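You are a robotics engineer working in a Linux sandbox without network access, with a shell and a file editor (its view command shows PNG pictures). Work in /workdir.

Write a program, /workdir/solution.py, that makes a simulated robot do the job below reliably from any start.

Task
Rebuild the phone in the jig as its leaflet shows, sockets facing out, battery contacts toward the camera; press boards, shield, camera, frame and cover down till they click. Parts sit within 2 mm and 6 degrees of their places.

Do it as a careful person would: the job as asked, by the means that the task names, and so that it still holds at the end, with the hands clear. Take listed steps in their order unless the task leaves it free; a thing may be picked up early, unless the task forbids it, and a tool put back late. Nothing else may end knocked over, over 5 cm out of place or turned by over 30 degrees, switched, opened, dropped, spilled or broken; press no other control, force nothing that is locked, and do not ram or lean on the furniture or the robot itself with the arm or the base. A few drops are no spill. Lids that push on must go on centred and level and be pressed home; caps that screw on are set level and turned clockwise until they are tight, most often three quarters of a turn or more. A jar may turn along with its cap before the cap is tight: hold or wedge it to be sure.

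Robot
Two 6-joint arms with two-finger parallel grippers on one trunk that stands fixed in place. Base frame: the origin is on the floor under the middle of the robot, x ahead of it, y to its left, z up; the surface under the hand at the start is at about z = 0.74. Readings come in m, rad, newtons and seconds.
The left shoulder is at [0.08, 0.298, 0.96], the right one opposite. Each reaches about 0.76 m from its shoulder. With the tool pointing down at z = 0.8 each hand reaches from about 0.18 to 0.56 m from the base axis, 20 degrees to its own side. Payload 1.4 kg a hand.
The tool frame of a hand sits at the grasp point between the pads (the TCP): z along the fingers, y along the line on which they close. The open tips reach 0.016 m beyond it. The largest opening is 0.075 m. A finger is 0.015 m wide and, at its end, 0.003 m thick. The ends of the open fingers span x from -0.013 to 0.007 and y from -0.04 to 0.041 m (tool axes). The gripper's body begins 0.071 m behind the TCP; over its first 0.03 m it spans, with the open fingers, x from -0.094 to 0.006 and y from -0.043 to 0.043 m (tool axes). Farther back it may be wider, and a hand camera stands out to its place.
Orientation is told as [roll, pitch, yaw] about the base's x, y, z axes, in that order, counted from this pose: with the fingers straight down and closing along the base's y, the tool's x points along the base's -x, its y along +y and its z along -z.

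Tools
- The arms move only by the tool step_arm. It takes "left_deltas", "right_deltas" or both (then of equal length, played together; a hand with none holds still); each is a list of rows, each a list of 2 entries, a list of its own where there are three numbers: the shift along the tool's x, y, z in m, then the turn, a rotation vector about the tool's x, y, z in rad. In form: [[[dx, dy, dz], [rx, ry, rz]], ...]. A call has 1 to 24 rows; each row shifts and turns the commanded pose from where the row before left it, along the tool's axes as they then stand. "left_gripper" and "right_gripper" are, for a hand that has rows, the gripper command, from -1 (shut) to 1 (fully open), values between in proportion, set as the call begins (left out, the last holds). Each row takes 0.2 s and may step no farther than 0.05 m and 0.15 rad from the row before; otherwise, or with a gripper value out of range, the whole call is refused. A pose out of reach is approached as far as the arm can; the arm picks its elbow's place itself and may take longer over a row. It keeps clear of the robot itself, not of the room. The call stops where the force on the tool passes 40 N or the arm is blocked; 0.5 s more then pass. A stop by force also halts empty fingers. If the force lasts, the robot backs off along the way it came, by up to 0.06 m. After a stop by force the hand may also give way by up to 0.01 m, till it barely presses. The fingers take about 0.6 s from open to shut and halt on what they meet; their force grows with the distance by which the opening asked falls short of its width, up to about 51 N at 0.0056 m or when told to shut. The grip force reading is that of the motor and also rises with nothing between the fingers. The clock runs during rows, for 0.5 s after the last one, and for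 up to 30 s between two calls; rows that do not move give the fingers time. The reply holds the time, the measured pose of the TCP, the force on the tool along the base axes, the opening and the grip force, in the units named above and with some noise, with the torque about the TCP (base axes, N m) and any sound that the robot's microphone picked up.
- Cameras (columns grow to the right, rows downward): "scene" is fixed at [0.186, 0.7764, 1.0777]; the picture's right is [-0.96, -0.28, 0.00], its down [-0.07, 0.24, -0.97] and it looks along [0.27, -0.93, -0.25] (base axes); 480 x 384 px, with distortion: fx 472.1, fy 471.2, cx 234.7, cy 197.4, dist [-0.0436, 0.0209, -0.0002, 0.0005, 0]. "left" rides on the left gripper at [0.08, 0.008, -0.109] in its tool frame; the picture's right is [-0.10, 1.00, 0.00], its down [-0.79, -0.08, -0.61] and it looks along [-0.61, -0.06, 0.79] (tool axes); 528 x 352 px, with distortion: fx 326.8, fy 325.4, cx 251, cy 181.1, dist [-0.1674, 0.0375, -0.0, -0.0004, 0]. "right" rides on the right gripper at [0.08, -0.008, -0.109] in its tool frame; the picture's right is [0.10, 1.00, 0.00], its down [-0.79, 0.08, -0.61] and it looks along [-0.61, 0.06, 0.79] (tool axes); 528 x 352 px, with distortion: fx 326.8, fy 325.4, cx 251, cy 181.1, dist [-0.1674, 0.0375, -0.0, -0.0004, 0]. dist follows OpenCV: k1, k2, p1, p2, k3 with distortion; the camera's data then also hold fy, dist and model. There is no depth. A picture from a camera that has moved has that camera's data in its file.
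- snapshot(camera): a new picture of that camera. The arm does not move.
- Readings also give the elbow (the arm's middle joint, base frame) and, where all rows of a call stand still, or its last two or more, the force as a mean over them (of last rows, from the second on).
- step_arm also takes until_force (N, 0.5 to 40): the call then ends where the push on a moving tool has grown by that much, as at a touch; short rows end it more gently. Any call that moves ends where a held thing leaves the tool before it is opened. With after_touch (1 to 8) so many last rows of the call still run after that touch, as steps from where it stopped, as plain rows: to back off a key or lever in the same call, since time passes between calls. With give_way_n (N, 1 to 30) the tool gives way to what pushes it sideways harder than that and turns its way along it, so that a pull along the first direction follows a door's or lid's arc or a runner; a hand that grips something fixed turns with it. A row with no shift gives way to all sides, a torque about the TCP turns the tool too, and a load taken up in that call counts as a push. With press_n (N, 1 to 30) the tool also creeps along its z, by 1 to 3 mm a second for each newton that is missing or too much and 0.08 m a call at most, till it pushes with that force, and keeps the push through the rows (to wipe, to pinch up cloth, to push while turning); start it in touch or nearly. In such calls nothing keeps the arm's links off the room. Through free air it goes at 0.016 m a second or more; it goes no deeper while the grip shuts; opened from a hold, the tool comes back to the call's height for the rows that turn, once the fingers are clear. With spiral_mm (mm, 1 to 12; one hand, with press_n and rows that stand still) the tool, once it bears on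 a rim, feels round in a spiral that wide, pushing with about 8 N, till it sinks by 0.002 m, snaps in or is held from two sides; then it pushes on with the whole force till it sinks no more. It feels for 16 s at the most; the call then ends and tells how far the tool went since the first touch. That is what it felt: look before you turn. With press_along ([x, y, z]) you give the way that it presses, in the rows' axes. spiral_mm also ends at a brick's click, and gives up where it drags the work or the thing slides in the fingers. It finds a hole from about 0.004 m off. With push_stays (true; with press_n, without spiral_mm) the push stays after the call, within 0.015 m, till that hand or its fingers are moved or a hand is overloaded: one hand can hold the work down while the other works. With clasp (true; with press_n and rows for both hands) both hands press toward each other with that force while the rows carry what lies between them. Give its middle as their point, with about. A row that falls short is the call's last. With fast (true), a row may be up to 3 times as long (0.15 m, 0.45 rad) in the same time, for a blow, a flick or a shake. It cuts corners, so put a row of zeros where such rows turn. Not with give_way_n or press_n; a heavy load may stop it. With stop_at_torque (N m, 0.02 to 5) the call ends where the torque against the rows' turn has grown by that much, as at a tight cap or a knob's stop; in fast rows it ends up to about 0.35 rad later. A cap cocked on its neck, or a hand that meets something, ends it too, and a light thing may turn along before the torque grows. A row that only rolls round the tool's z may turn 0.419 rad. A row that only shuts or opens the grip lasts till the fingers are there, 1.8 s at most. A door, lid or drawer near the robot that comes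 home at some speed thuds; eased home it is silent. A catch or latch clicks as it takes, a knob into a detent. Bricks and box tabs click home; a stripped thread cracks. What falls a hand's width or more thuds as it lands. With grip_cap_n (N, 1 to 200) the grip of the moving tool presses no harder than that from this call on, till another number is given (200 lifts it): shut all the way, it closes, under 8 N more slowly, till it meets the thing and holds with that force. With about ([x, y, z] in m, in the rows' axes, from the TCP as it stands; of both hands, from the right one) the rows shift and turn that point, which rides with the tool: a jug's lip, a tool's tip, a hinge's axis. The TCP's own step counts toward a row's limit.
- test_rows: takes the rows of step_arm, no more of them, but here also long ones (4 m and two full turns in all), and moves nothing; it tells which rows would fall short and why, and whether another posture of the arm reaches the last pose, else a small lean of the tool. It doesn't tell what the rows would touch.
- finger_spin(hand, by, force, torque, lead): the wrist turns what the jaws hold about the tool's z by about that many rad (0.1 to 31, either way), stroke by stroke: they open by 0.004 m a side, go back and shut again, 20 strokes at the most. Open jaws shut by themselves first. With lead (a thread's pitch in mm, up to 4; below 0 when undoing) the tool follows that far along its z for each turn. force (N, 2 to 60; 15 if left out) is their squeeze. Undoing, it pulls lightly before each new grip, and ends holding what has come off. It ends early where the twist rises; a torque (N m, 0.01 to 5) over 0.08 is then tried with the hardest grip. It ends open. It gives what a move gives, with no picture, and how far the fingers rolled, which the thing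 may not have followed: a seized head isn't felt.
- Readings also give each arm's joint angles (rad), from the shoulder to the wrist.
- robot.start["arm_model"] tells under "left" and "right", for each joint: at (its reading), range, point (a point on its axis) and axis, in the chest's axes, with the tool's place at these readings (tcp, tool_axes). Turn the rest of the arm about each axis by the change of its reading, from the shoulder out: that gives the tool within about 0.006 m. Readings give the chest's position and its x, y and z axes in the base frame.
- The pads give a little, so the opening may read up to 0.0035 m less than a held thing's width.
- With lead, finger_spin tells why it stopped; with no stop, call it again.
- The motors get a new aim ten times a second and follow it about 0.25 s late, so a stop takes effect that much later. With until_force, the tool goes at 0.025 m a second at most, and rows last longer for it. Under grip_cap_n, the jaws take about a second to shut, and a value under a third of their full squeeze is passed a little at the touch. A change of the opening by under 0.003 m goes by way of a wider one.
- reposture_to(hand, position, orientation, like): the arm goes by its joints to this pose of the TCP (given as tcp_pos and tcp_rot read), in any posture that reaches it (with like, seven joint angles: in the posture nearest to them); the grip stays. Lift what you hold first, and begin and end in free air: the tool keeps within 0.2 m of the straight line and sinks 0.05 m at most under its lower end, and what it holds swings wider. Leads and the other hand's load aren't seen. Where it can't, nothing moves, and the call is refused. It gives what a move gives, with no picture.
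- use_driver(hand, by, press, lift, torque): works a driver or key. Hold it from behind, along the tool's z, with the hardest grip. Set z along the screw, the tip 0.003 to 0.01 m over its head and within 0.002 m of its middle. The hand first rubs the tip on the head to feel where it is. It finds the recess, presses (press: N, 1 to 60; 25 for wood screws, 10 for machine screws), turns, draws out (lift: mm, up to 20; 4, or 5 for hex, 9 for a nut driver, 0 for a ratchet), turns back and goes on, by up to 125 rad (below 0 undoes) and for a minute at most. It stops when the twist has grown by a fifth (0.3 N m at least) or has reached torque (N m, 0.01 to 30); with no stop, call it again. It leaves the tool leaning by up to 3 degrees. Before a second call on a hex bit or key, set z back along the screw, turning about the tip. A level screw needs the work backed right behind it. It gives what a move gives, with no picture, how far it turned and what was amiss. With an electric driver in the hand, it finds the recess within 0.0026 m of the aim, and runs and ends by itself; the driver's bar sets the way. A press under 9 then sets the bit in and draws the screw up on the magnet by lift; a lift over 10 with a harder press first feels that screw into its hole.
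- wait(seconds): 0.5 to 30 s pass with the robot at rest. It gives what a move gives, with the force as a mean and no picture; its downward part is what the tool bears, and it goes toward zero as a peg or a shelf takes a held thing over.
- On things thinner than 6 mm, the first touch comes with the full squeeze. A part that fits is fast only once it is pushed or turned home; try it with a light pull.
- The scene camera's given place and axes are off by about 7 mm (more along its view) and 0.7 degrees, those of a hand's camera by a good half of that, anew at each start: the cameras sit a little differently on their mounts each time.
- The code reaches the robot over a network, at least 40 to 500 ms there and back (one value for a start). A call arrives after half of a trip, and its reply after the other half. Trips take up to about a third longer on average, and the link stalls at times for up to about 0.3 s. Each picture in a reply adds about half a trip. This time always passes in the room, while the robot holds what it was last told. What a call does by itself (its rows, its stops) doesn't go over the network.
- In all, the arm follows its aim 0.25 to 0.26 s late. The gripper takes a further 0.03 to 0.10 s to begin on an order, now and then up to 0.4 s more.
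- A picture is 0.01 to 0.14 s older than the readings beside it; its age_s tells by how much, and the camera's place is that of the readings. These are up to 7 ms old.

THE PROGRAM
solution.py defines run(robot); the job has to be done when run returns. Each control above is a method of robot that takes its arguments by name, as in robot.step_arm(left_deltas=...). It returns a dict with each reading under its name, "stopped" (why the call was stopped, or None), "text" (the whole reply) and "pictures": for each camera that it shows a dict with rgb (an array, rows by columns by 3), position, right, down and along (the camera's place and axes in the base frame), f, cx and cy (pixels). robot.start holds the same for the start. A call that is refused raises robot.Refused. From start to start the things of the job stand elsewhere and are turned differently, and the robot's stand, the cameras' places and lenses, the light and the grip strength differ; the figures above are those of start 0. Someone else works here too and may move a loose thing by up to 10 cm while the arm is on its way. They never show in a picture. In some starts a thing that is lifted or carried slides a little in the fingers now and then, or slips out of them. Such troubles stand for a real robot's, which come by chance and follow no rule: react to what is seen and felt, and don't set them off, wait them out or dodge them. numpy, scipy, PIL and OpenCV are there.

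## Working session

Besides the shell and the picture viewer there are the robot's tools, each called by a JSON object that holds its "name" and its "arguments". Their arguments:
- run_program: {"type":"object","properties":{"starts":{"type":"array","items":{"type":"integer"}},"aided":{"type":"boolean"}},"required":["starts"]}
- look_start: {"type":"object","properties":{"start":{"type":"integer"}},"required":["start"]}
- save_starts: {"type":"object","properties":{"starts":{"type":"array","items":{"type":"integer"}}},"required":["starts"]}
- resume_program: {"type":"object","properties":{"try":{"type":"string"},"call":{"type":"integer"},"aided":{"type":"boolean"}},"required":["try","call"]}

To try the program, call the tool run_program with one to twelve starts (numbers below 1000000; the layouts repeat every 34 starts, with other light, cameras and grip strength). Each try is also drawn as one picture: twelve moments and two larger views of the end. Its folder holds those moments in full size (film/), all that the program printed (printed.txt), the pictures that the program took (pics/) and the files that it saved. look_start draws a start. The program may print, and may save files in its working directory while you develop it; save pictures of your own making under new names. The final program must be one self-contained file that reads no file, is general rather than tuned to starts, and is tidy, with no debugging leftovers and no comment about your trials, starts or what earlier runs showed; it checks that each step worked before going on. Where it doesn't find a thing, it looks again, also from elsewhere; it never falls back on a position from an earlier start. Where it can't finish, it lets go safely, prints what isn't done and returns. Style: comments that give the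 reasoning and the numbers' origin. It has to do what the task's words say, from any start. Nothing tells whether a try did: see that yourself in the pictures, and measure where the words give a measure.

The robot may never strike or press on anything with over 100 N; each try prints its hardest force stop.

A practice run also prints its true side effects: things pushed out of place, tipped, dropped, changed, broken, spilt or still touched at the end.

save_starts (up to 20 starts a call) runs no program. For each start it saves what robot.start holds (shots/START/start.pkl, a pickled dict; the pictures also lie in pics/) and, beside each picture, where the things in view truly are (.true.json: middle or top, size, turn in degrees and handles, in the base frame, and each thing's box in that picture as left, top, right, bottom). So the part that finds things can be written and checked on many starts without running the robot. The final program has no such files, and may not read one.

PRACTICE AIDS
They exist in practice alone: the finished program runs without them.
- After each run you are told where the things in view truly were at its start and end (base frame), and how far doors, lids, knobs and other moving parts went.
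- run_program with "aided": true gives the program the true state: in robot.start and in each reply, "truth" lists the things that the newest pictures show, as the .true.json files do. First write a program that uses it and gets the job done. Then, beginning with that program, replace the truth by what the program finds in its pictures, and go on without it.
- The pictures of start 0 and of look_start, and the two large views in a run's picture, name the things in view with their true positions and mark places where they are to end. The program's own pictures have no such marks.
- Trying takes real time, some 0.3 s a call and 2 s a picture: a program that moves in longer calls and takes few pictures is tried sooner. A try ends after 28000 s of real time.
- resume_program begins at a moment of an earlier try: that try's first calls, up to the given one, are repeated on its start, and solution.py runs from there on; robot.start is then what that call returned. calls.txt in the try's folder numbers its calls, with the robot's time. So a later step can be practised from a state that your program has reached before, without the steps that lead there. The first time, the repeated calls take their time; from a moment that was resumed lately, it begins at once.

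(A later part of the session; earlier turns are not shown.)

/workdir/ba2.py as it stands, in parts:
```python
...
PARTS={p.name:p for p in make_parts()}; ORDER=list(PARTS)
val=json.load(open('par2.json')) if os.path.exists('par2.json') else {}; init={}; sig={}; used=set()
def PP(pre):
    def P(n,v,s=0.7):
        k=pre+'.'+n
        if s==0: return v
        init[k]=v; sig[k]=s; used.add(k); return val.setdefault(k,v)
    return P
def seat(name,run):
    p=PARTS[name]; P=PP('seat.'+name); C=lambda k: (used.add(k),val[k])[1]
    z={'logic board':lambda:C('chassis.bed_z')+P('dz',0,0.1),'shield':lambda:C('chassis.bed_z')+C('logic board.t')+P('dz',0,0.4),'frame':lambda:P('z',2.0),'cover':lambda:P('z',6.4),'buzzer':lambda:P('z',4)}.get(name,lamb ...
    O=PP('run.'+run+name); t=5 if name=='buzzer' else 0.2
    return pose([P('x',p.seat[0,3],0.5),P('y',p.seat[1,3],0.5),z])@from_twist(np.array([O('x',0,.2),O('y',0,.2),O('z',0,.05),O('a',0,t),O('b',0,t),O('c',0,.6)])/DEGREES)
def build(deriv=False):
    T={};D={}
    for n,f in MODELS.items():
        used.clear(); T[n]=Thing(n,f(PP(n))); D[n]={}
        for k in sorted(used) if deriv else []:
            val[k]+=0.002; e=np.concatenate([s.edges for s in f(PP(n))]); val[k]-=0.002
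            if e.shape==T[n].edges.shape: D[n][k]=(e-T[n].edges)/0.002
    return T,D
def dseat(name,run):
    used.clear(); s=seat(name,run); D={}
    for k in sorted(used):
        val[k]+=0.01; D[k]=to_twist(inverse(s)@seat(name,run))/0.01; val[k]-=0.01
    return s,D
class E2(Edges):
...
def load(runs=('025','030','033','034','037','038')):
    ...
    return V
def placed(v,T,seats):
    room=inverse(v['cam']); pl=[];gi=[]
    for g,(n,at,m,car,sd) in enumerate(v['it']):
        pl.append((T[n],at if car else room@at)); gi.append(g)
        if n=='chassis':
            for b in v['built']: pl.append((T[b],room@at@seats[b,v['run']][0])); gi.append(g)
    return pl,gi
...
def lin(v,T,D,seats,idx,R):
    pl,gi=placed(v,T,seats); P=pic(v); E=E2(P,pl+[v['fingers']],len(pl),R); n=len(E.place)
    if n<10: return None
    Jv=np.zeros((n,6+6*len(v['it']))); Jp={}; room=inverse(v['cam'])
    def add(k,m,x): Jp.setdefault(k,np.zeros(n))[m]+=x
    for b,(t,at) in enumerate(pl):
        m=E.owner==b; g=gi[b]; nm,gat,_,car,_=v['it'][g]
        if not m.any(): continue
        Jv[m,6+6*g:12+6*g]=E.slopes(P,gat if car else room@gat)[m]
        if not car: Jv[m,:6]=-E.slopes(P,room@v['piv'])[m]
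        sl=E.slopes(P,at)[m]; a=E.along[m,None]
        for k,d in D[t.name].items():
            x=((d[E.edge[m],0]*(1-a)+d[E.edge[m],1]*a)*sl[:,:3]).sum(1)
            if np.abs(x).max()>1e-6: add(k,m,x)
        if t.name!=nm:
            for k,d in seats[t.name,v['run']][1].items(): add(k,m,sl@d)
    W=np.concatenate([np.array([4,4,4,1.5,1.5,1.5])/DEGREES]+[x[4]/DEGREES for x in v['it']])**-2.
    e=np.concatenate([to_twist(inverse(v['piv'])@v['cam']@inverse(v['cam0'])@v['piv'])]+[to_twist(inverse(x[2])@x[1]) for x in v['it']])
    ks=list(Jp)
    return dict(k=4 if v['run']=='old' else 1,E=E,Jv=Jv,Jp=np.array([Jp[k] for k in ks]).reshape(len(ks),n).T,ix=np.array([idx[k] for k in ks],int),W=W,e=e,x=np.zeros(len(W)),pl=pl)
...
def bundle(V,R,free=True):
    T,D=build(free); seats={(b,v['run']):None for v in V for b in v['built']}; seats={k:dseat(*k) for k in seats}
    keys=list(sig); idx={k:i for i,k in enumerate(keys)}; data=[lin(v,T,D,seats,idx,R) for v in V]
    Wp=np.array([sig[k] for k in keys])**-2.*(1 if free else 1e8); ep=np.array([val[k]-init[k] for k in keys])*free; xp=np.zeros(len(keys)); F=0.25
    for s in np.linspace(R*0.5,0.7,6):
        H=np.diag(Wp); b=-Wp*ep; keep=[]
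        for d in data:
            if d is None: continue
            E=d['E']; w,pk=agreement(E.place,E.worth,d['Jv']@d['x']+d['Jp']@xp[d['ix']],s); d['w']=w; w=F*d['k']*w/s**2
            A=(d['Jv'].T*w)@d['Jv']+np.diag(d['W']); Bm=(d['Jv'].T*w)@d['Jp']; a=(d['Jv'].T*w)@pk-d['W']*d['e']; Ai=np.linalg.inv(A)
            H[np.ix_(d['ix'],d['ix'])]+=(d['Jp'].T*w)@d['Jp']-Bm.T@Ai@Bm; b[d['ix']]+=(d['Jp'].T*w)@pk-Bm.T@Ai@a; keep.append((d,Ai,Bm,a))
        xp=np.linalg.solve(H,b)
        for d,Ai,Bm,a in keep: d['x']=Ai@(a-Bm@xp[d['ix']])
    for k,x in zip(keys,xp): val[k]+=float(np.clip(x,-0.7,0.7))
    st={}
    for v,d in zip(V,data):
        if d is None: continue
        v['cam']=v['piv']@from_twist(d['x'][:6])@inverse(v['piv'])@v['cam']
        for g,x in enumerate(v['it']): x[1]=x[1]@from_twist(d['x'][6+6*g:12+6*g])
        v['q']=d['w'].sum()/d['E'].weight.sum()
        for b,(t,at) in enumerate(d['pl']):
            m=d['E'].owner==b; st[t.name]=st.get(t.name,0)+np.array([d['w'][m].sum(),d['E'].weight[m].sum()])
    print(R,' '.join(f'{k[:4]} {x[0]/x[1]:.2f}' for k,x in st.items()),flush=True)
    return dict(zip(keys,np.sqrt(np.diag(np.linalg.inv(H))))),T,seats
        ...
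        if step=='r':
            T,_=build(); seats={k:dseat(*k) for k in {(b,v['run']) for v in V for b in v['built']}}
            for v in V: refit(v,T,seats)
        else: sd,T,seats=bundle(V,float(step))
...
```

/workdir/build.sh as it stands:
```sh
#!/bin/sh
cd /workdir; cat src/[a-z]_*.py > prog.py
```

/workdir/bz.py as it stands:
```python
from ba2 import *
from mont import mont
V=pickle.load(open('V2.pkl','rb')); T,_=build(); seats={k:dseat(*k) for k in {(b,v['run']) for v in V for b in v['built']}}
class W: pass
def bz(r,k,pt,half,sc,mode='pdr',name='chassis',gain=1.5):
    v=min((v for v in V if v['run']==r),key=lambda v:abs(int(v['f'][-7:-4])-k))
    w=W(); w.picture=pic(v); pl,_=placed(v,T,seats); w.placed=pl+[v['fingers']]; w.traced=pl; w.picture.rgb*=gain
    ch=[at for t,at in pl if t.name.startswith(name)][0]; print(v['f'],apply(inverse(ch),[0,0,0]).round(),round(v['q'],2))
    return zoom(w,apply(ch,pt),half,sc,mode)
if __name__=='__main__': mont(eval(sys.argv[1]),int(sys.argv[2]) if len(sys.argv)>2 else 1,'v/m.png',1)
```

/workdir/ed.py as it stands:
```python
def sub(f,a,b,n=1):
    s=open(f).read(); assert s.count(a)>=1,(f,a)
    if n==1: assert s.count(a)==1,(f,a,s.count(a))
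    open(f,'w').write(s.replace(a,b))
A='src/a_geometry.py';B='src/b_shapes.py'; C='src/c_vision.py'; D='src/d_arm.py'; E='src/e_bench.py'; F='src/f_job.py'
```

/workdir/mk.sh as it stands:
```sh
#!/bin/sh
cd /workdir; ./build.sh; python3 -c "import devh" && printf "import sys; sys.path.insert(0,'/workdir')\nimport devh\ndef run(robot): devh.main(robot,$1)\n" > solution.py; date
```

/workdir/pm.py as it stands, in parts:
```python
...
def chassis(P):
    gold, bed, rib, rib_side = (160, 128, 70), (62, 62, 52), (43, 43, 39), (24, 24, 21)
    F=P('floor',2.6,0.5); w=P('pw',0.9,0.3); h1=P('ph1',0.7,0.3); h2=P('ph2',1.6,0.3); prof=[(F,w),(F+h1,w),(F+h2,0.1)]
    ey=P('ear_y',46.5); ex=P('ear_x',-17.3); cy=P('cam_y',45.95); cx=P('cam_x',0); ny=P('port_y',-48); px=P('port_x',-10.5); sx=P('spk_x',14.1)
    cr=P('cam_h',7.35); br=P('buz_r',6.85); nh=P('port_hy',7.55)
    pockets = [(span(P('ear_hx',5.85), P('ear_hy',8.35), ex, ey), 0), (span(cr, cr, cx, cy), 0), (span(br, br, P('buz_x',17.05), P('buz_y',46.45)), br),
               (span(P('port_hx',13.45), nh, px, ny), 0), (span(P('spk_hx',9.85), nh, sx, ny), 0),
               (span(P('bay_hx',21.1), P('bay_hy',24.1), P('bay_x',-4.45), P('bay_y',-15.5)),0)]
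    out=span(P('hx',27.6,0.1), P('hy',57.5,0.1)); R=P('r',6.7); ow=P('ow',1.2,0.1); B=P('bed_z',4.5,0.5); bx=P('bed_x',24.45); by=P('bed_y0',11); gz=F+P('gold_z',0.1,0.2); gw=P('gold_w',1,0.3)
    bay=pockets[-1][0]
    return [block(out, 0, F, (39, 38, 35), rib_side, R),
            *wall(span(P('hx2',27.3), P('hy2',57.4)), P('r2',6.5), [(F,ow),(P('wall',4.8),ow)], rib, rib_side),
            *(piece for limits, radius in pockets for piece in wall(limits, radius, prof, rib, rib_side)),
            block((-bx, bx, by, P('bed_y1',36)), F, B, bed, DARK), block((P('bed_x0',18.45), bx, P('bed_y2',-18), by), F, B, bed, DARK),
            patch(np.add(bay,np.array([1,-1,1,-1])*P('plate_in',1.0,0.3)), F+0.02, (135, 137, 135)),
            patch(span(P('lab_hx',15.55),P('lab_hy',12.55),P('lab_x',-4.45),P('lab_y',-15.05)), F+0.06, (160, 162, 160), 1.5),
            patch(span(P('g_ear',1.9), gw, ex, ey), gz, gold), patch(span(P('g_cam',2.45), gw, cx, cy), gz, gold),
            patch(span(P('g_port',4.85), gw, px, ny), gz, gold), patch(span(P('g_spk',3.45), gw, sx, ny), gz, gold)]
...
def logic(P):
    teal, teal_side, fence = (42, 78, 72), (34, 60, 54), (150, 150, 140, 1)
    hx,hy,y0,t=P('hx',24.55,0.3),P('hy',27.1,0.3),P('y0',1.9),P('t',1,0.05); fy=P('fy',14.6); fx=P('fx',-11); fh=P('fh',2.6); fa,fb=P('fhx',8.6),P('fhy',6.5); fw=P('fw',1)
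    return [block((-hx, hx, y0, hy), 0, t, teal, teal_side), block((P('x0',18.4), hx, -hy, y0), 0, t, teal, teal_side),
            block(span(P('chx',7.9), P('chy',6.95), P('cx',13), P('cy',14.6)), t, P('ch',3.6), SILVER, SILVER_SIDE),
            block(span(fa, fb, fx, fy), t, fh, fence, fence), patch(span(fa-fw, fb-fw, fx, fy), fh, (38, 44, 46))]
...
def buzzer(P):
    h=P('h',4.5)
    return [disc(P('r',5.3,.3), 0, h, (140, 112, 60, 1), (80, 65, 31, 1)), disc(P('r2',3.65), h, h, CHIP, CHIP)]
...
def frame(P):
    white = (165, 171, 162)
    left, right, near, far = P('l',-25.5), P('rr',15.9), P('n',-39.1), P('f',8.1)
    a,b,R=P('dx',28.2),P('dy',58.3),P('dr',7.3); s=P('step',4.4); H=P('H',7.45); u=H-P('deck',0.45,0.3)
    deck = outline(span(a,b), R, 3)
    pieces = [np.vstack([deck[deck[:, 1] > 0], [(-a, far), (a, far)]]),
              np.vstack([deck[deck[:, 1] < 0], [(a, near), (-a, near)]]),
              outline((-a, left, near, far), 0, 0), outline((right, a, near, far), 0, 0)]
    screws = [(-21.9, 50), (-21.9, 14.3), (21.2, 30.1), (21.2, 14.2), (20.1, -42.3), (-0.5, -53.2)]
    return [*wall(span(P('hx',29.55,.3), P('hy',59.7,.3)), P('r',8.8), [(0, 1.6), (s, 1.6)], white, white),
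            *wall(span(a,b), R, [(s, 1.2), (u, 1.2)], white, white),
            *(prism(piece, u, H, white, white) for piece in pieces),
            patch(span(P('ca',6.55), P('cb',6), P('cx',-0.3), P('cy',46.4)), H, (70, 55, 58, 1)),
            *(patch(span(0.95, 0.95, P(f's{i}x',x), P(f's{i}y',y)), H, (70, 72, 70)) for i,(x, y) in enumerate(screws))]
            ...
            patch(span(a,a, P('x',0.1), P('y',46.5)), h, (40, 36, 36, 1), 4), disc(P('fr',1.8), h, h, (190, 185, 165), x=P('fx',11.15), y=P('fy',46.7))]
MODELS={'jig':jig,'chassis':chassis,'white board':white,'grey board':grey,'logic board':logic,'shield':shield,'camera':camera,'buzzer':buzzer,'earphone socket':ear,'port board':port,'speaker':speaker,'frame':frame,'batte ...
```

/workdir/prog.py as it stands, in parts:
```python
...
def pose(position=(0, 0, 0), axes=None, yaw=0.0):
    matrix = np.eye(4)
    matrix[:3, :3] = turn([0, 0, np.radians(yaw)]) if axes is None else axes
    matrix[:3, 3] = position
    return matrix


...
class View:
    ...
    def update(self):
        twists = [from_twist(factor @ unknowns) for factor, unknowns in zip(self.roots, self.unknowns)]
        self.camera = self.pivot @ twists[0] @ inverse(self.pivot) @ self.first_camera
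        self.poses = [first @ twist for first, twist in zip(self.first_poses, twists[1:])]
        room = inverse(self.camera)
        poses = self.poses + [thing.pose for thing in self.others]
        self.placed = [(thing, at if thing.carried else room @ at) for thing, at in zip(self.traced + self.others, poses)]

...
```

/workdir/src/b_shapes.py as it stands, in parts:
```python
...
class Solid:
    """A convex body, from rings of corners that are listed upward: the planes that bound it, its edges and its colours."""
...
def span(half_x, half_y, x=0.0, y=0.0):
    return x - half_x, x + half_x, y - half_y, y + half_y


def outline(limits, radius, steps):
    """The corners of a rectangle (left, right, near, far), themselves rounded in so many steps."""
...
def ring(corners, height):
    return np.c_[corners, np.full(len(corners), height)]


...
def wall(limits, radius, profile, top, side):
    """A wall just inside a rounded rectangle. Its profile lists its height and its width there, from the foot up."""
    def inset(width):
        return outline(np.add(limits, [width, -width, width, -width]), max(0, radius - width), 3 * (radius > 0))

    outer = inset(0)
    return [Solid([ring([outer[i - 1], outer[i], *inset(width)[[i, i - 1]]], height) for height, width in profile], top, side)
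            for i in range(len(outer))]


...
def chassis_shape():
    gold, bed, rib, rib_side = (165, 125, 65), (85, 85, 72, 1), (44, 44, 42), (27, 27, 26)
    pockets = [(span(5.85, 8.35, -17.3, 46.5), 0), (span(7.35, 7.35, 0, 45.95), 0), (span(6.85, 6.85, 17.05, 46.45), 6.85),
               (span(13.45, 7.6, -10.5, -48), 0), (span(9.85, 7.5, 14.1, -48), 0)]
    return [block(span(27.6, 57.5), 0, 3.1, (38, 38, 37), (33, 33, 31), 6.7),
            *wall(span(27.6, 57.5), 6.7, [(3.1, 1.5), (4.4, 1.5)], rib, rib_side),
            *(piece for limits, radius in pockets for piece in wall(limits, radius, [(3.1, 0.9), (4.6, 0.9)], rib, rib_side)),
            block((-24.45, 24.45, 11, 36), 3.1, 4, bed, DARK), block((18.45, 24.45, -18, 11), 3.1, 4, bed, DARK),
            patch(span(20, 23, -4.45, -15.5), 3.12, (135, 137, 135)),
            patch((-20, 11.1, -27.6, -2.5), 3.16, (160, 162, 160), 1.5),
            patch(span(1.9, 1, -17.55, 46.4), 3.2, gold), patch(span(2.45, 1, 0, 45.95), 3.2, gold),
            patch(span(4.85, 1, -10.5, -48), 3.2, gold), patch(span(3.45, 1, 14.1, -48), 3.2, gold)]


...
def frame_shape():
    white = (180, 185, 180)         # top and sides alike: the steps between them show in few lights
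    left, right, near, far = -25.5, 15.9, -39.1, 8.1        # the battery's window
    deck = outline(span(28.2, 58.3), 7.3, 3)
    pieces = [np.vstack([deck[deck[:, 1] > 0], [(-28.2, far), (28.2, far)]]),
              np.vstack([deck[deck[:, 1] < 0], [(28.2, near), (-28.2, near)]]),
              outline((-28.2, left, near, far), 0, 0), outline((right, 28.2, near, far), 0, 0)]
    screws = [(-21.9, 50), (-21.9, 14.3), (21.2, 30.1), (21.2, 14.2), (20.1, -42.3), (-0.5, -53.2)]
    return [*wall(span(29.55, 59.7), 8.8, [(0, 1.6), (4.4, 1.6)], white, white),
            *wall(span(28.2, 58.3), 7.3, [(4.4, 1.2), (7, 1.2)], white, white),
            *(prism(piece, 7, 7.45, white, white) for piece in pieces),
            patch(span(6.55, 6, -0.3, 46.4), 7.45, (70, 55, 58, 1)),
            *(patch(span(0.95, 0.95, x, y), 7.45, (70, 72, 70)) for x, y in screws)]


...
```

```bash
cd /workdir; python3 - <<'E'
from ed import *
import json
sub('ba2.py',"def seat(name,run):\n","def seat(name,run):\n    if run=='home': return pose([0,0,PP('seat.'+name)('homedz',0,0.5)])\n")
sub('ba2.py',"        pl.append((T[n],at if car else room@at)); gi.append(g)\n","        pl.append((T[n],at if car else room@at@(seats[n,'home'][0] if home(v,g) else np.eye(4)))); gi.append(g)\n")
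sub('ba2.py',"def placed(v,T,seats):","def home(v,g): return g>0 and v['it'][0][0]!='jig' and v['it'][g][4][2]==0.1\ndef allseats(V): return {k:dseat(*k) for k in {(b,v['run']) for v in V for b in v['built']}|{(n,'home') for n in ORDER}}\ndef placed(v,T,seats):")
sub('ba2.py',"        if t.name!=nm:\n","        if home(v,g):\n            for k,d in seats[nm,'home'][1].items(): add(k,m,sl@d)\n        if t.name!=nm:\n")
sub('ba2.py',"seats={(b,v['run']):None for v in V for b in v['built']}; seats={k:dseat(*k) for k in seats}","seats=allseats(V)")
sub('ba2.py',"seats={k:dseat(*k) for k in {(b,v['run']) for v in V for b in v['built']}}\n","seats=allseats(V)\n")
sub('bz.py',"seats={k:dseat(*k) for k in {(b,v['run']) for v in V for b in v['built']}}","seats=allseats(V)")
M='pm.py'
sub(M,"P('plate_in',1.0,0.3)), F+0.02,","P('plate_in',1.0,0.3)), F+0.02+abs(P('plate_z',0.3)),")
sub(M,"F+0.06, (160","F+0.06+abs(P('plate_z',0.3)), (160")
sub(M,"gz=F+P('gold_z',0.1,0.2)","gz=F+0.05")
sub(M,"P('t',1,0.05); fy","P('t',1,0.1); fy")
v=json.load(open('par2.json'))
v['chassis.floor']=2.7
for n,ks in {'logic board':'t fh ch','shield':'h','camera':'h H','buzzer':'h','earphone socket':'h','port board':'t sh ch gh','speaker':'h'}.items():
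    v[f'seat.{n}.homedz']=-0.4
    for k in ks.split(): v[f'{n}.{k}']+=0.4
v['seat.logic board.dz']=-0.35; v['seat.buzzer.z']-=0.4
for k in ('camera','earphone socket','speaker','port board'): v[f'seat.{k}.dz']-=0.15
v['chassis.ph1']+=.25; v['chassis.ph2']+=.25
sub('ba2.py',"C('chassis.bed_z')+P('dz',0,0.1)","C('chassis.bed_z')+P('dz',0,0.4)")
sub('ba2.py',"C('chassis.bed_z')+C('logic board.t')+P('dz',0,0.4)","P('z',5.2)")
json.dump(v,open('par2.json','w'))
E
time python3 ba2.py 3 3 3 2.5 2.5
```

```text
373
3.0 whit 0.67 logi 0.60 shie 0.72 came 0.55 buzz 0.68 earp 0.68 port 0.61 spea 0.85 jig 0.52 chas 0.55 grey 0.53 fram 0.60 batt 0.77 cove 0.74
3.0 whit 0.67 logi 0.59 shie 0.72 came 0.55 buzz 0.68 earp 0.67 port 0.62 spea 0.85 jig 0.52 chas 0.53 grey 0.53 fram 0.60 batt 0.77 cove 0.74
3.0 whit 0.67 logi 0.60 shie 0.73 came 0.55 buzz 0.68 earp 0.68 port 0.62 spea 0.86 jig 0.52 chas 0.55 grey 0.53 fram 0.59 batt 0.77 cove 0.74
2.5 whit 0.67 logi 0.59 shie 0.73 came 0.55 buzz 0.68 earp 0.68 port 0.62 spea 0.86 jig 0.52 chas 0.55 grey 0.53 fram 0.60 batt 0.77 cove 0.74
2.5 whit 0.67 logi 0.60 shie 0.73 came 0.55 buzz 0.68 earp 0.68 port 0.62 spea 0.86 jig 0.52 chas 0.55 grey 0.53 fram 0.60 batt 0.77 cove 0.74
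JIG base_h=-16.96 bed_z=0.71(+0.7) lip=1.24(-0.6) bx=32.06 by0=47.83(-0.6) by1=62.00 w=3.35 hx=41.72 hy=79.76 r=5.52 px=22.00? sx=36.03 sy=74.05 sz=-15.37 sr=3.05
CHASSIS floor=2.88(+0.3) pw=0.85 ph1=0.36(-0.3) ph2=1.98(+0.4) ear_y=46.28 ear_x=-17.49 cam_y=46.54(+0.6) cam_x=0.04 port_y=-47.56(+0.4) port_x=-10.34 spk_x=14.09 cam_h=7.53 buz_r=7.15(+0.3) port_hy=7.72 ear_hx=6.05 ear_hy=9.52(+1.2) buz_x=17.22 buz_y=47.11(+0.7) port_hx=13.52 spk_hx=10.05 bay_hx=20.98 bay_hy=24.17 bay_x=-4.41 bay_y=-15.51 hx=27.50 hy=57.54 r=6.25(-0.4)? ow=0.54(-0.7) bed_z=4.80(+0.3) bed_x=24.74(+0.3) bed_y0=11.02 gold_w=1.06 hx2=26.81(-0.5) hy2=57.58 r2=6.07(-0.4) wall=4.57 bed_y1=35.81 bed_x0=18.56 bed_y2=-18.96(-1.0) plate_in=0.86 plate_z=0.01(-0.3) lab_hx=15.56 lab_hy=12.58 lab_x=-4.39 lab_y=-14.91 g_ear=1.89 g_cam=2.46 g_port=4.87 g_spk=3.47
WHITE BOARD h=6.26(+0.7) half=84.57 r=5.56 p0hx=2.83 p0hy=4.36 top14=14.13 p1hx=3.32 p1hy=3.33 p2hx=5.80 p2hy=3.84 p3hx=6.36(+0.3) p3hy=4.09(-0.5) top12=13.72(+1.7) p4hx=3.86 p4hy=3.81 p5hx=8.39 p5hy=3.79 p6hx=16.89 p6hy=7.10(-1.2) p6x=-46.05 p6y=54.38(+0.4) p7hx=1.85 p7hy=5.89 p7x=-24.54 p7y=29.18(+0.4)
GREY BOARD h=6.36(+1.1) hx=84.62 hy=99.75 r=5.61? phx=14.97 phy=12.09
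LOGIC BOARD hx=24.54 hy=27.10 y0=2.03 t=0.81 fy=14.84 fx=-11.10 fh=2.42 fhx=8.12(-0.5) fhy=5.93(-0.6) fw=0.35(-0.7) x0=18.43 chx=8.01 chy=7.11 cx=12.98 cy=14.89(+0.3) ch=3.11(-0.5)
SHIELD h=2.63 hx=10.25 hy=8.33 dx=3.50 dy=-4.30
CAMERA half=5.91 h=5.14 H=7.12 r=4.33 r2=2.35
BUZZER h=4.45 r=5.36 r2=3.64
EARPHONE SOCKET h=4.69 hx=4.39 hy=6.89 a=3.46 b=1.66 x=-0.46 y=-3.27
PORT BOARD t=1.00 hx=12.04 hy=6.29 sa=4.41 sb=3.57(+0.5) sx=0.52 sy=-3.12 sh=3.99(-0.4) ca=4.41 cb=2.72 cx=0.43 cy=3.38 ch=3.89 ga=1.77 gb=1.79 gx=-8.60(+0.3) gy=0.05 gh=2.38(+0.6)
SPEAKER h=4.66 hx=8.36 hy=6.07 a=7.34 b=5.09 c=5.53 d=3.34
FRAME l=-25.29 rr=16.15 n=-39.27 f=8.25 dx=27.62(-0.6) dy=57.81(-0.5) dr=6.74(-0.6) step=3.49(-0.9) H=7.74(+0.3) deck=0.94(+0.5) hx=29.70 hy=59.76 r=8.80 ca=6.58 cb=6.00 cx=-0.01(+0.3) cy=46.08(-0.3) s0x=-21.50(+0.4) s0y=49.58(-0.4) s1x=-21.47(+0.4) s1y=13.92(-0.4) s2x=21.38 s2y=29.75(-0.3) s3x=21.39 s3y=13.94(-0.3) s4x=20.35(+0.3) s4y=-42.46 s5x=-0.07(+0.4) s5y=-53.33
BATTERY h=6.08 hx=19.71 hy=22.77 a=18.73 b=-22.31 c=-17.30 d=11.60 e=-2.07 f=6.13 g=-17.14 i=-5.89 j=19.02 k=22.67
COVER h=4.96(+0.7) a=5.33 hx=29.20 hy=59.31 r=8.52(-0.5) x=0.06 y=46.38 fr=1.90 fx=11.13 fy=46.50
SEAT logic board.homedz=0.82(+0.8) speaker.dz=0.15? speaker.x=14.04 speaker.y=-47.95? logic board.dz=-0.18 logic board.x=0.13 logic board.y=9.02 battery.dz=0.04? battery.x=-4.35(+0.3)? battery.y=-15.52? battery.homedz=0.61(+0.6) port board.dz=0.37(+0.4) port board.x=-10.45 port board.y=-47.91 earphone socket.dz=0.09? earphone socket.x=-17.60(-0.4)? earphone socket.y=46.61? speaker.homedz=0.52(+0.5) camera.homedz=0.60(+0.6) camera.dz=0.10 camera.x=0.05 camera.y=46.35 shield.z=5.23 shield.x=-10.98 shield.y=23.80 frame.z=2.04 frame.x=0.20 frame.y=-0.04? frame.homedz=0.98(+1.0) buzzer.z=3.33(-0.7) buzzer.x=17.13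 buzzer.y=46.97(+0.5)? shield.homedz=0.64(+0.6) buzzer.homedz=0.55(+0.5) port board.homedz=0.66(+0.7) earphone socket.homedz=0.65(+0.7) cover.homedz=0.44(+0.4)
RUN 038port board.c=0.48(+0.5)? 038shield.a=0.47(+0.5) 034buzzer.a=2.99(+3.0)? 034buzzer.b=-3.01(-3.0)? 025buzzer.a=-2.11(-2.1)? 025buzzer.b=5.17(+5.2)? 034port board.c=0.46(+0.5)? 025port board.c=0.40(+0.4)? 038buzzer.a=6.03(+6.0)? 038buzzer.b=-0.87(-0.9)?
real	2m19.169s
user	2m16.963s
sys	0m1.264s
```

```bash
cd /workdir; cp par2.json par2a.json; python3 - <<'E'
import json
from ed import *
v=json.load(open('par2.json'))
v.update({'chassis.hx2':26.6,'chassis.hy2':56.6,'chassis.wall':5.1,'chassis.ow':0.8,'chassis.r2':5.8,'chassis.ear_hy':8.6,'chassis.ear_y':46.5})
sub('pm.py',"P('ear_hy',8.35)","P('ear_hy',8.6,0.05)")
json.dump(v,open('par2.json','w'))
E
time python3 ba2.py 3 2.5 2.5 | grep -v '^[WGLSBEPF]\|^CAM\|^COV'; python3 bz.py "[bz('038',30,[15,-52,3],(75,50),3.5),bz('old',0,[0,35,3],(105,70),2.5),bz('old',15,[0,35,3],(105,70),2.5),bz('038',561,[-10,-45,3],(75,50),3.5)]"
```

```text
373
3.0 whit 0.67 logi 0.60 shie 0.73 came 0.55 buzz 0.68 earp 0.68 port 0.62 spea 0.86 jig 0.53 chas 0.53 grey 0.53 fram 0.59 batt 0.77 cove 0.74
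2.5 whit 0.67 logi 0.61 shie 0.74 came 0.56 buzz 0.68 earp 0.68 port 0.60 spea 0.86 jig 0.53 chas 0.53 grey 0.53 fram 0.59 batt 0.77 cove 0.74
2.5 whit 0.67 logi 0.62 shie 0.74 came 0.56 buzz 0.68 earp 0.68 port 0.60 spea 0.86 jig 0.53 chas 0.53 grey 0.53 fram 0.59 batt 0.77 cove 0.74
JIG base_h=-16.95 bed_z=0.74(+0.7) lip=1.30(-0.5) bx=32.00 by0=47.82(-0.6) by1=61.89 w=3.34 hx=41.66 hy=79.65 r=5.49 px=22.00? sx=35.99 sy=73.96 sz=-15.35 sr=3.04
CHASSIS floor=3.06(+0.5) pw=0.93 ph1=0.22(-0.5) ph2=1.80 ear_y=46.64 ear_x=-17.45 cam_y=46.45(+0.5) cam_x=0.08 port_y=-47.73(+0.3) port_x=-10.38 spk_x=14.04 cam_h=7.63(+0.3) buz_r=7.25(+0.4) port_hy=8.26(+0.7) ear_hx=6.10(+0.3) ear_hy=8.73 buz_x=17.24 buz_y=47.04(+0.6) port_hx=13.52 spk_hx=10.04 bay_hx=20.97 bay_hy=24.04 bay_x=-4.43 bay_y=-15.31 hx=27.44 hy=57.99(+0.5) r=6.94 ow=0.56(-0.6) bed_z=4.97(+0.5) bed_x=24.62 bed_y0=11.03 gold_w=1.05 hx2=26.49(-0.8) hy2=56.78(-0.6) r2=5.98(-0.5) wall=4.97 bed_y1=35.71(-0.3) bed_x0=18.48 bed_y2=-18.95(-0.9) plate_in=0.92 plate_z=-0.06(-0.4) lab_hx=15.52 lab_hy=12.53 lab_x=-4.41 lab_y=-14.79(+0.3) g_ear=1.88 g_cam=2.43 g_port=4.86 g_spk=3.47
RUN 038buzzer.a=5.67(+5.7)? 038buzzer.b=-0.72(-0.7)? 038shield.a=0.45(+0.4) 034buzzer.a=2.84(+2.8)? 034buzzer.b=-3.08(-3.1)? 038port board.c=0.32(+0.3)? 025buzzer.a=-2.26(-2.3)? 025buzzer.b=5.27(+5.3)? 034port board.c=0.43(+0.4)? 025port board.c=0.41(+0.4)?
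runs/038_start47/z/030.pkl [   2. -119.   32.] 0.5
jigV2/000.pkl [-17. -42.  72.] 0.32
jigV2/015.pkl [89.  6. 83.] 0.56
runs/038_start47/z/561.pkl [ -15. -177.   73.] 0.53
real	1m17.724s
user	1m16.288s
sys	0m1.062s
```

View /workdir/v/m.png

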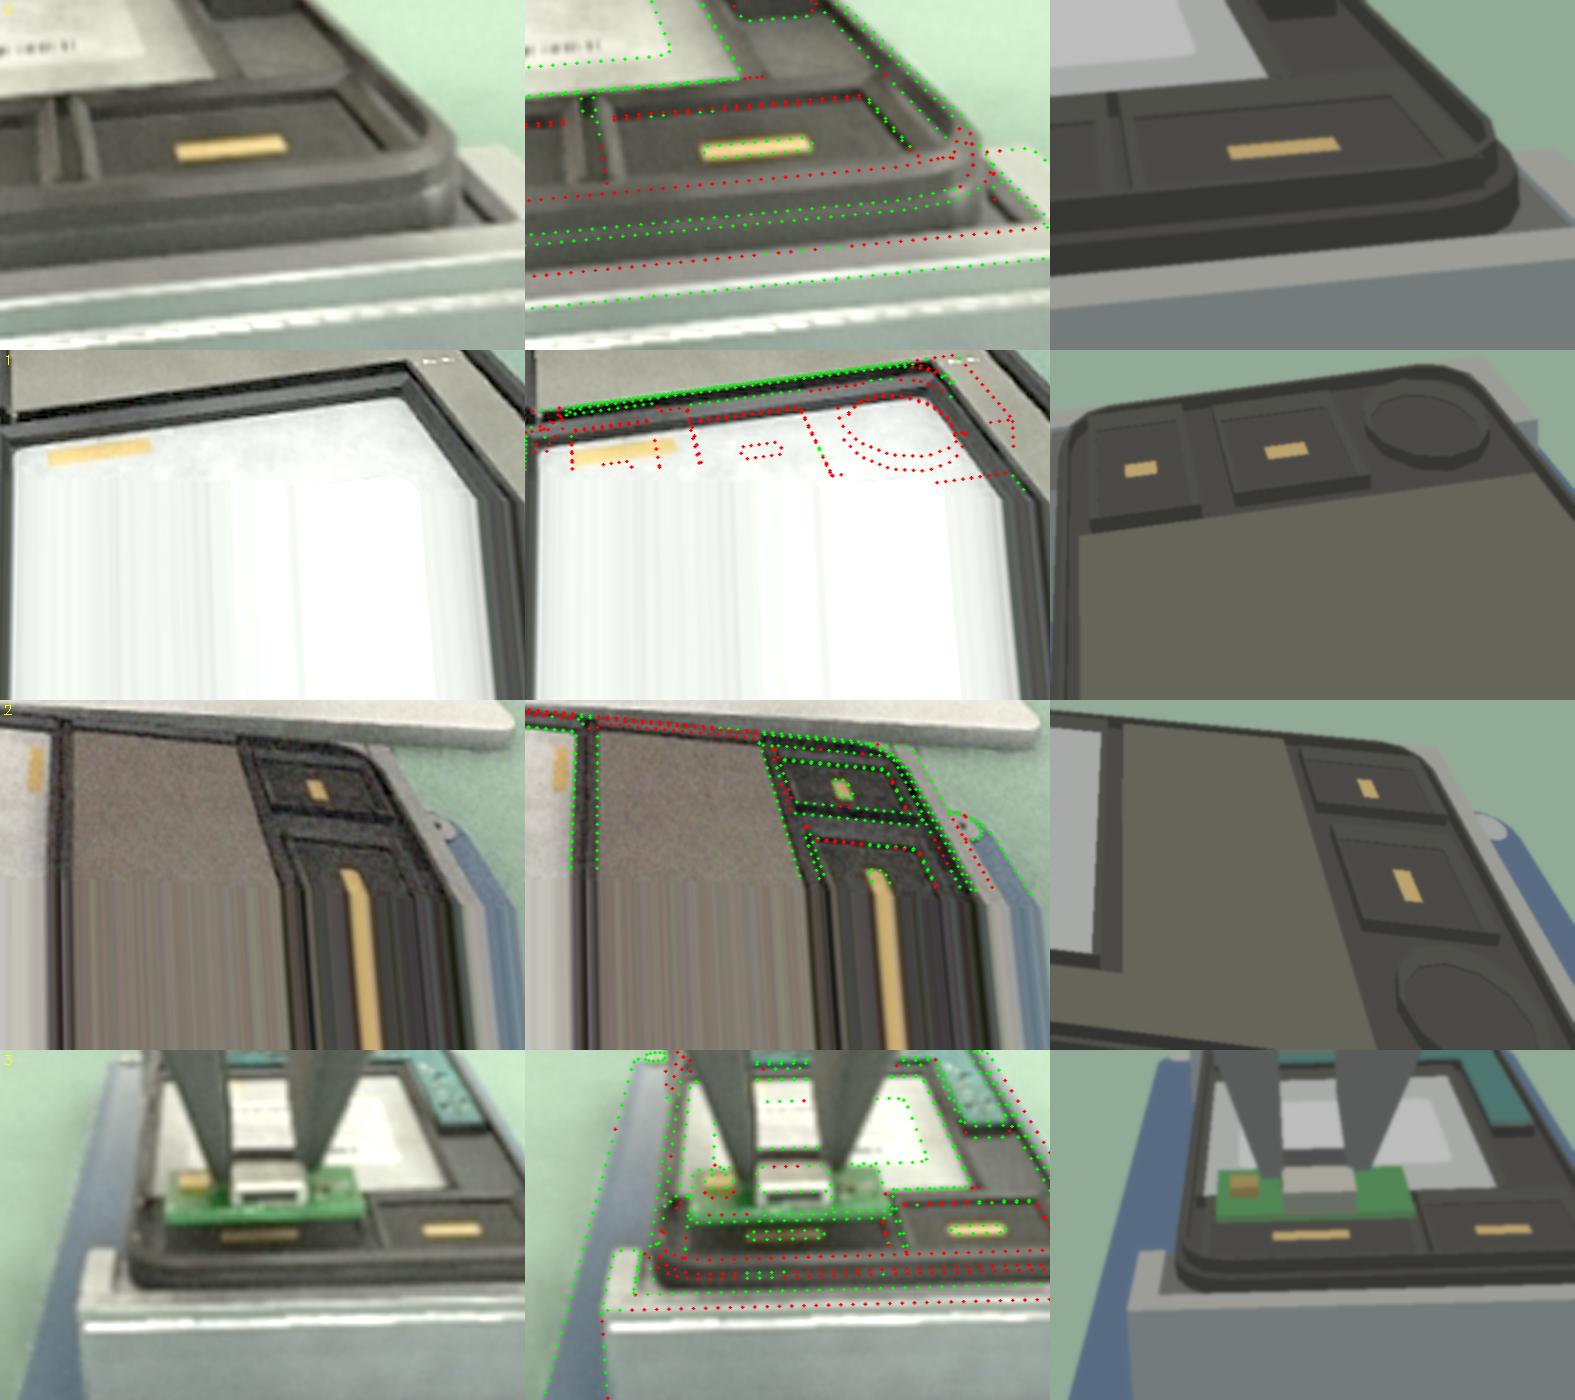

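```bash
cd /workdir; python3 - <<'E'
import json,pickle
from ed import *
sub(B,'''    """A wall just inside a rounded rectangle. Its profile lists its height and its width there, from the foot up."""
    def inset(width):
        return outline(np.add(limits, [width, -width, width, -width]), max(0, radius - width), 3 * (radius > 0))

    outer = inset(0)
    return [Solid([ring([outer[i - 1], outer[i], *inset(width)[[i, i - 1]]], height) for height, width in profile], top, side)
            for i in range(len(outer))]
''','''    """A wall inside a rounded rectangle. Its profile lists, from the foot up, a height and how far inside its two faces are."""
    def inset(width):
        return outline(np.add(limits, [width, -width, width, -width]), max(0, radius - width), 3 * (radius > 0))

    return [Solid([ring([*inset(outer)[[i - 1, i]], *inset(inner)[[i, i - 1]]], height) for height, outer, inner in profile], top, side)
            for i in range(len(inset(0)))]
''')
sub(B,"[(3.1, 1.5), (4.4, 1.5)]","[(3.1, 0, 1.5), (4.4, 0, 1.5)]")
sub(B,"[(3.1, 0.9), (4.6, 0.9)]","[(3.1, 0, 0.9), (4.6, 0, 0.9)]")
for F_ in (B,'pm.py'):
    if F_==B:
        sub(B,"[(0, 1.6), (4.4, 1.6)]","[(0, 0, 1.6), (4.4, 0, 1.6)]"); sub(B,"[(4.4, 1.2), (7, 1.2)]","[(4.4, 0, 1.2), (7, 0, 1.2)]")
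M='pm.py'
sub(M,"[(0, 1.6), (s, 1.6)]","[(0, 0, 1.6), (s, 0, 1.6)]"); sub(M,"[(s, 1.2), (u, 1.2)]","[(s, 0, 1.2), (u, 0, 1.2)]")
sub(M,"prof=[(F,w),(F+h1,w),(F+h2,0.1)]","prof=[(F,0,w),(F+h1,0,w),(F+h2,0,0.1)]")
sub(M,"P('ph1',0.7,0.3)","P('ph1',0.5,0)")
sub(M,"*wall(span(P('hx2',27.3), P('hy2',57.4)), P('r2',6.5), [(F,ow),(P('wall',4.8),ow)], rib, rib_side)","*wall(out, R, [(F,0,ow),(P('wall0',4.2,0.3),0,ow),(P('wall',4.8),P('cham',0.8,0.2),ow)], rib, rib_side)")
sub(M,"P('ow',1.2,0.1)","P('ow',1.5,0.1)")
sub(M,"+abs(P('plate_z',0.3)), (135",", (135"); sub(M,"+abs(P('plate_z',0.3)), (160",", (160")
sub(M,"P('port_hy',7.55)","P('port_hy',7.7,0.03)")
sub(M,"P('hx',27.6,0.1), P('hy',57.5,0.1)","P('hx',27.5,0.03), P('hy',57.5,0.03)")
sub(M,"(43, 43, 39), (24, 24, 21)","(43, 43, 39), (26, 26, 23)")
v=json.load(open('par2.json'))
v.update({'chassis.hx':27.5,'chassis.hy':57.5,'chassis.ow':1.5,'chassis.port_hy':7.7,'chassis.r':6.7})
json.dump(v,open('par2.json','w'))
import os; os.system('./build.sh')
from ba2 import *
V=pickle.load(open('V2.pkl','rb')); print([(v['f'],round(v['q'],2)) for v in V if v['q']<0.42]); pickle.dump([v for v in V if v['q']>=0.42],open('V2.pkl','wb'))
E
time python3 ba2.py 3 2.5 2.5 2.5
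```

```text
[('runs/025_start41/z/616.pkl', np.float64(0.39)), ('runs/034_start35/z/406.pkl', np.float64(0.4)), ('runs/034_start35/z/421.pkl', np.float64(0.39)), ('runs/034_start35/z/666.pkl', np.float64(0.42)), ('runs/034_start35/z/675.pkl', np.float64(0.41)), ('runs/034_start35/z/689.pkl', np.float64(0.41)), ('runs/038_start47/z/658.pkl', np.float64(0.4)), ('jigV2/000.pkl', np.float64(0.32)), ('jigV2/001.pkl', np.float64(0.32))]
364
3.0 whit 0.67 logi 0.62 shie 0.73 came 0.55 buzz 0.68 earp 0.68 port 0.61 spea 0.86 jig 0.53 chas 0.58 grey 0.53 fram 0.59 batt 0.77 cove 0.77
2.5 whit 0.67 logi 0.60 shie 0.74 came 0.56 buzz 0.68 earp 0.68 port 0.61 spea 0.86 jig 0.53 chas 0.58 grey 0.53 fram 0.59 batt 0.77 cove 0.77
2.5 whit 0.67 logi 0.61 shie 0.74 came 0.55 buzz 0.68 earp 0.68 port 0.61 spea 0.86 jig 0.53 chas 0.58 grey 0.53 fram 0.59 batt 0.77 cove 0.77
2.5 whit 0.67 logi 0.60 shie 0.74 came 0.56 buzz 0.68 earp 0.68 port 0.61 spea 0.86 jig 0.53 chas 0.59 grey 0.53 fram 0.59 batt 0.78 cove 0.77
JIG base_h=-16.93 bed_z=0.75(+0.7) lip=1.34(-0.5) bx=32.08 by0=47.90(-0.5) by1=62.02 w=3.32 hx=41.78 hy=79.82 r=5.54 px=22.00? sx=36.08 sy=74.10 sz=-15.35 sr=3.05
CHASSIS floor=3.08(+0.5) pw=0.85 ph2=1.80 ear_y=46.51 ear_x=-17.51 cam_y=46.22(+0.3) cam_x=-0.04 port_y=-48.07 port_x=-10.38 spk_x=14.06 cam_h=7.47 buz_r=7.11(+0.3) port_hy=7.89 ear_hx=6.00 ear_hy=8.68 buz_x=17.23 buz_y=46.87(+0.4) port_hx=13.52 spk_hx=10.00 bay_hx=20.98 bay_hy=24.05 bay_x=-4.44 bay_y=-15.62 hx=27.37 hy=57.52 r=6.64 ow=1.27 bed_z=5.00(+0.5) bed_x=24.75(+0.3) bed_y0=10.92 gold_w=1.06 wall0=4.19 wall=5.08(+0.3) cham=0.90 bed_y1=35.62(-0.4) bed_x0=18.60 bed_y2=-19.15(-1.1) plate_in=0.84 lab_hx=15.58 lab_hy=12.58 lab_x=-4.42 lab_y=-15.08 g_ear=1.90 g_cam=2.45 g_port=4.88 g_spk=3.47
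WHITE BOARD h=6.25(+0.7) half=84.57 r=5.56 p0hx=2.83 p0hy=4.35 top14=14.13 p1hx=3.32 p1hy=3.33 p2hx=5.80 p2hy=3.84 p3hx=6.35(+0.3) p3hy=4.09(-0.5) top12=13.71(+1.7) p4hx=3.86 p4hy=3.81 p5hx=8.39 p5hy=3.79 p6hx=16.89 p6hy=7.10(-1.2) p6x=-46.05 p6y=54.38(+0.4) p7hx=1.85 p7hy=5.89 p7x=-24.54 p7y=29.18(+0.4)
GREY BOARD h=6.36(+1.1) hx=84.63 hy=99.77 r=5.64? phx=14.98 phy=12.11
LOGIC BOARD hx=24.55 hy=27.12 y0=2.05 t=0.58(-0.4) fy=14.86(+0.3) fx=-11.08 fh=2.21(-0.4) fhx=8.06(-0.5) fhy=5.85(-0.6) fw=0.27(-0.7) x0=18.43 chx=8.01 chy=7.08 cx=13.00 cy=14.87(+0.3) ch=2.91(-0.7)
SHIELD h=2.63 hx=10.25 hy=8.31 dx=3.50 dy=-4.29
CAMERA half=5.91 h=5.14 H=7.11 r=4.33 r2=2.37
BUZZER h=4.45 r=5.36 r2=3.64
EARPHONE SOCKET h=4.69 hx=4.39 hy=6.90 a=3.46 b=1.66 x=-0.46 y=-3.27
PORT BOARD t=0.91(-0.3) hx=12.07 hy=6.32 sa=4.40 sb=3.56(+0.5) sx=0.50 sy=-3.14 sh=3.93(-0.4) ca=4.42 cb=2.91(+0.3) cx=0.40 cy=3.28 ch=3.73(-0.3) ga=1.77 gb=1.79 gx=-8.61(+0.3) gy=0.04 gh=2.32(+0.5)
SPEAKER h=4.66 hx=8.36 hy=6.07 a=7.34 b=5.09 c=5.53 d=3.34
FRAME l=-25.32 rr=16.16(+0.3) n=-39.30 f=8.24 dx=27.60(-0.6) dy=57.75(-0.6) dr=6.66(-0.6) step=3.45(-0.9) H=7.71(+0.3) deck=0.96(+0.5) hx=29.72 hy=59.83 r=8.85 ca=6.59 cb=6.02 cx=-0.01(+0.3) cy=46.07(-0.3) s0x=-21.50(+0.4) s0y=49.56(-0.4) s1x=-21.47(+0.4) s1y=13.90(-0.4) s2x=21.40 s2y=29.73(-0.4) s3x=21.40 s3y=13.92(-0.3) s4x=20.36(+0.3) s4y=-42.49 s5x=-0.07(+0.4) s5y=-53.36
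BATTERY h=6.08 hx=19.72 hy=22.78 a=18.74 b=-22.32 c=-17.31 d=11.60 e=-2.07 f=6.13 g=-17.15 i=-5.89 j=19.03 k=22.68
COVER h=4.98(+0.7) a=5.33 hx=29.21 hy=59.31 r=8.53(-0.5) x=0.07 y=46.38 fr=1.90 fx=11.13 fy=46.50
SEAT battery.dz=0.02? battery.x=-4.37(+0.3)? battery.y=-15.63? frame.homedz=1.02(+1.0) camera.dz=0.16 camera.x=0.06 camera.y=46.01 shield.z=5.45 shield.x=-10.99 shield.y=23.56 frame.z=2.19 frame.x=0.16 frame.y=-0.12? buzzer.z=3.60(-0.4) buzzer.x=17.11 buzzer.y=46.59? speaker.dz=0.19? speaker.x=14.07 speaker.y=-48.01? logic board.dz=0.12 logic board.x=0.10 logic board.y=8.76 earphone socket.dz=0.04? earphone socket.x=-17.58(-0.4)? earphone socket.y=46.38? camera.homedz=0.60(+0.6) logic board.homedz=1.01(+1.0) buzzer.homedz=0.54(+0.5) port board.dz=0.48(+0.5) port board.x=-10.45 port board.y=-47.94 cover.homedz=0.44(+0.4) port board.homedz=0.71(+0.7) shield.homedz=0.63(+0.6) speaker.homedz=0.52(+0.5) battery.homedz=0.61(+0.6) earphone socket.homedz=0.64(+0.6)
RUN 034buzzer.a=2.88(+2.9)? 034buzzer.b=-3.14(-3.1)? 038port board.c=0.48(+0.5)? 034port board.c=0.49(+0.5)? 025shield.c=-0.25(-0.3)? 025port board.c=0.47(+0.5)? 038buzzer.a=5.88(+5.9)? 038buzzer.b=-0.78(-0.8)? 038shield.a=0.45(+0.4) 025buzzer.a=-2.11(-2.1)? 025buzzer.b=5.14(+5.1)?
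real	1m31.998s
user	1m30.738s
sys	0m1.112s
```

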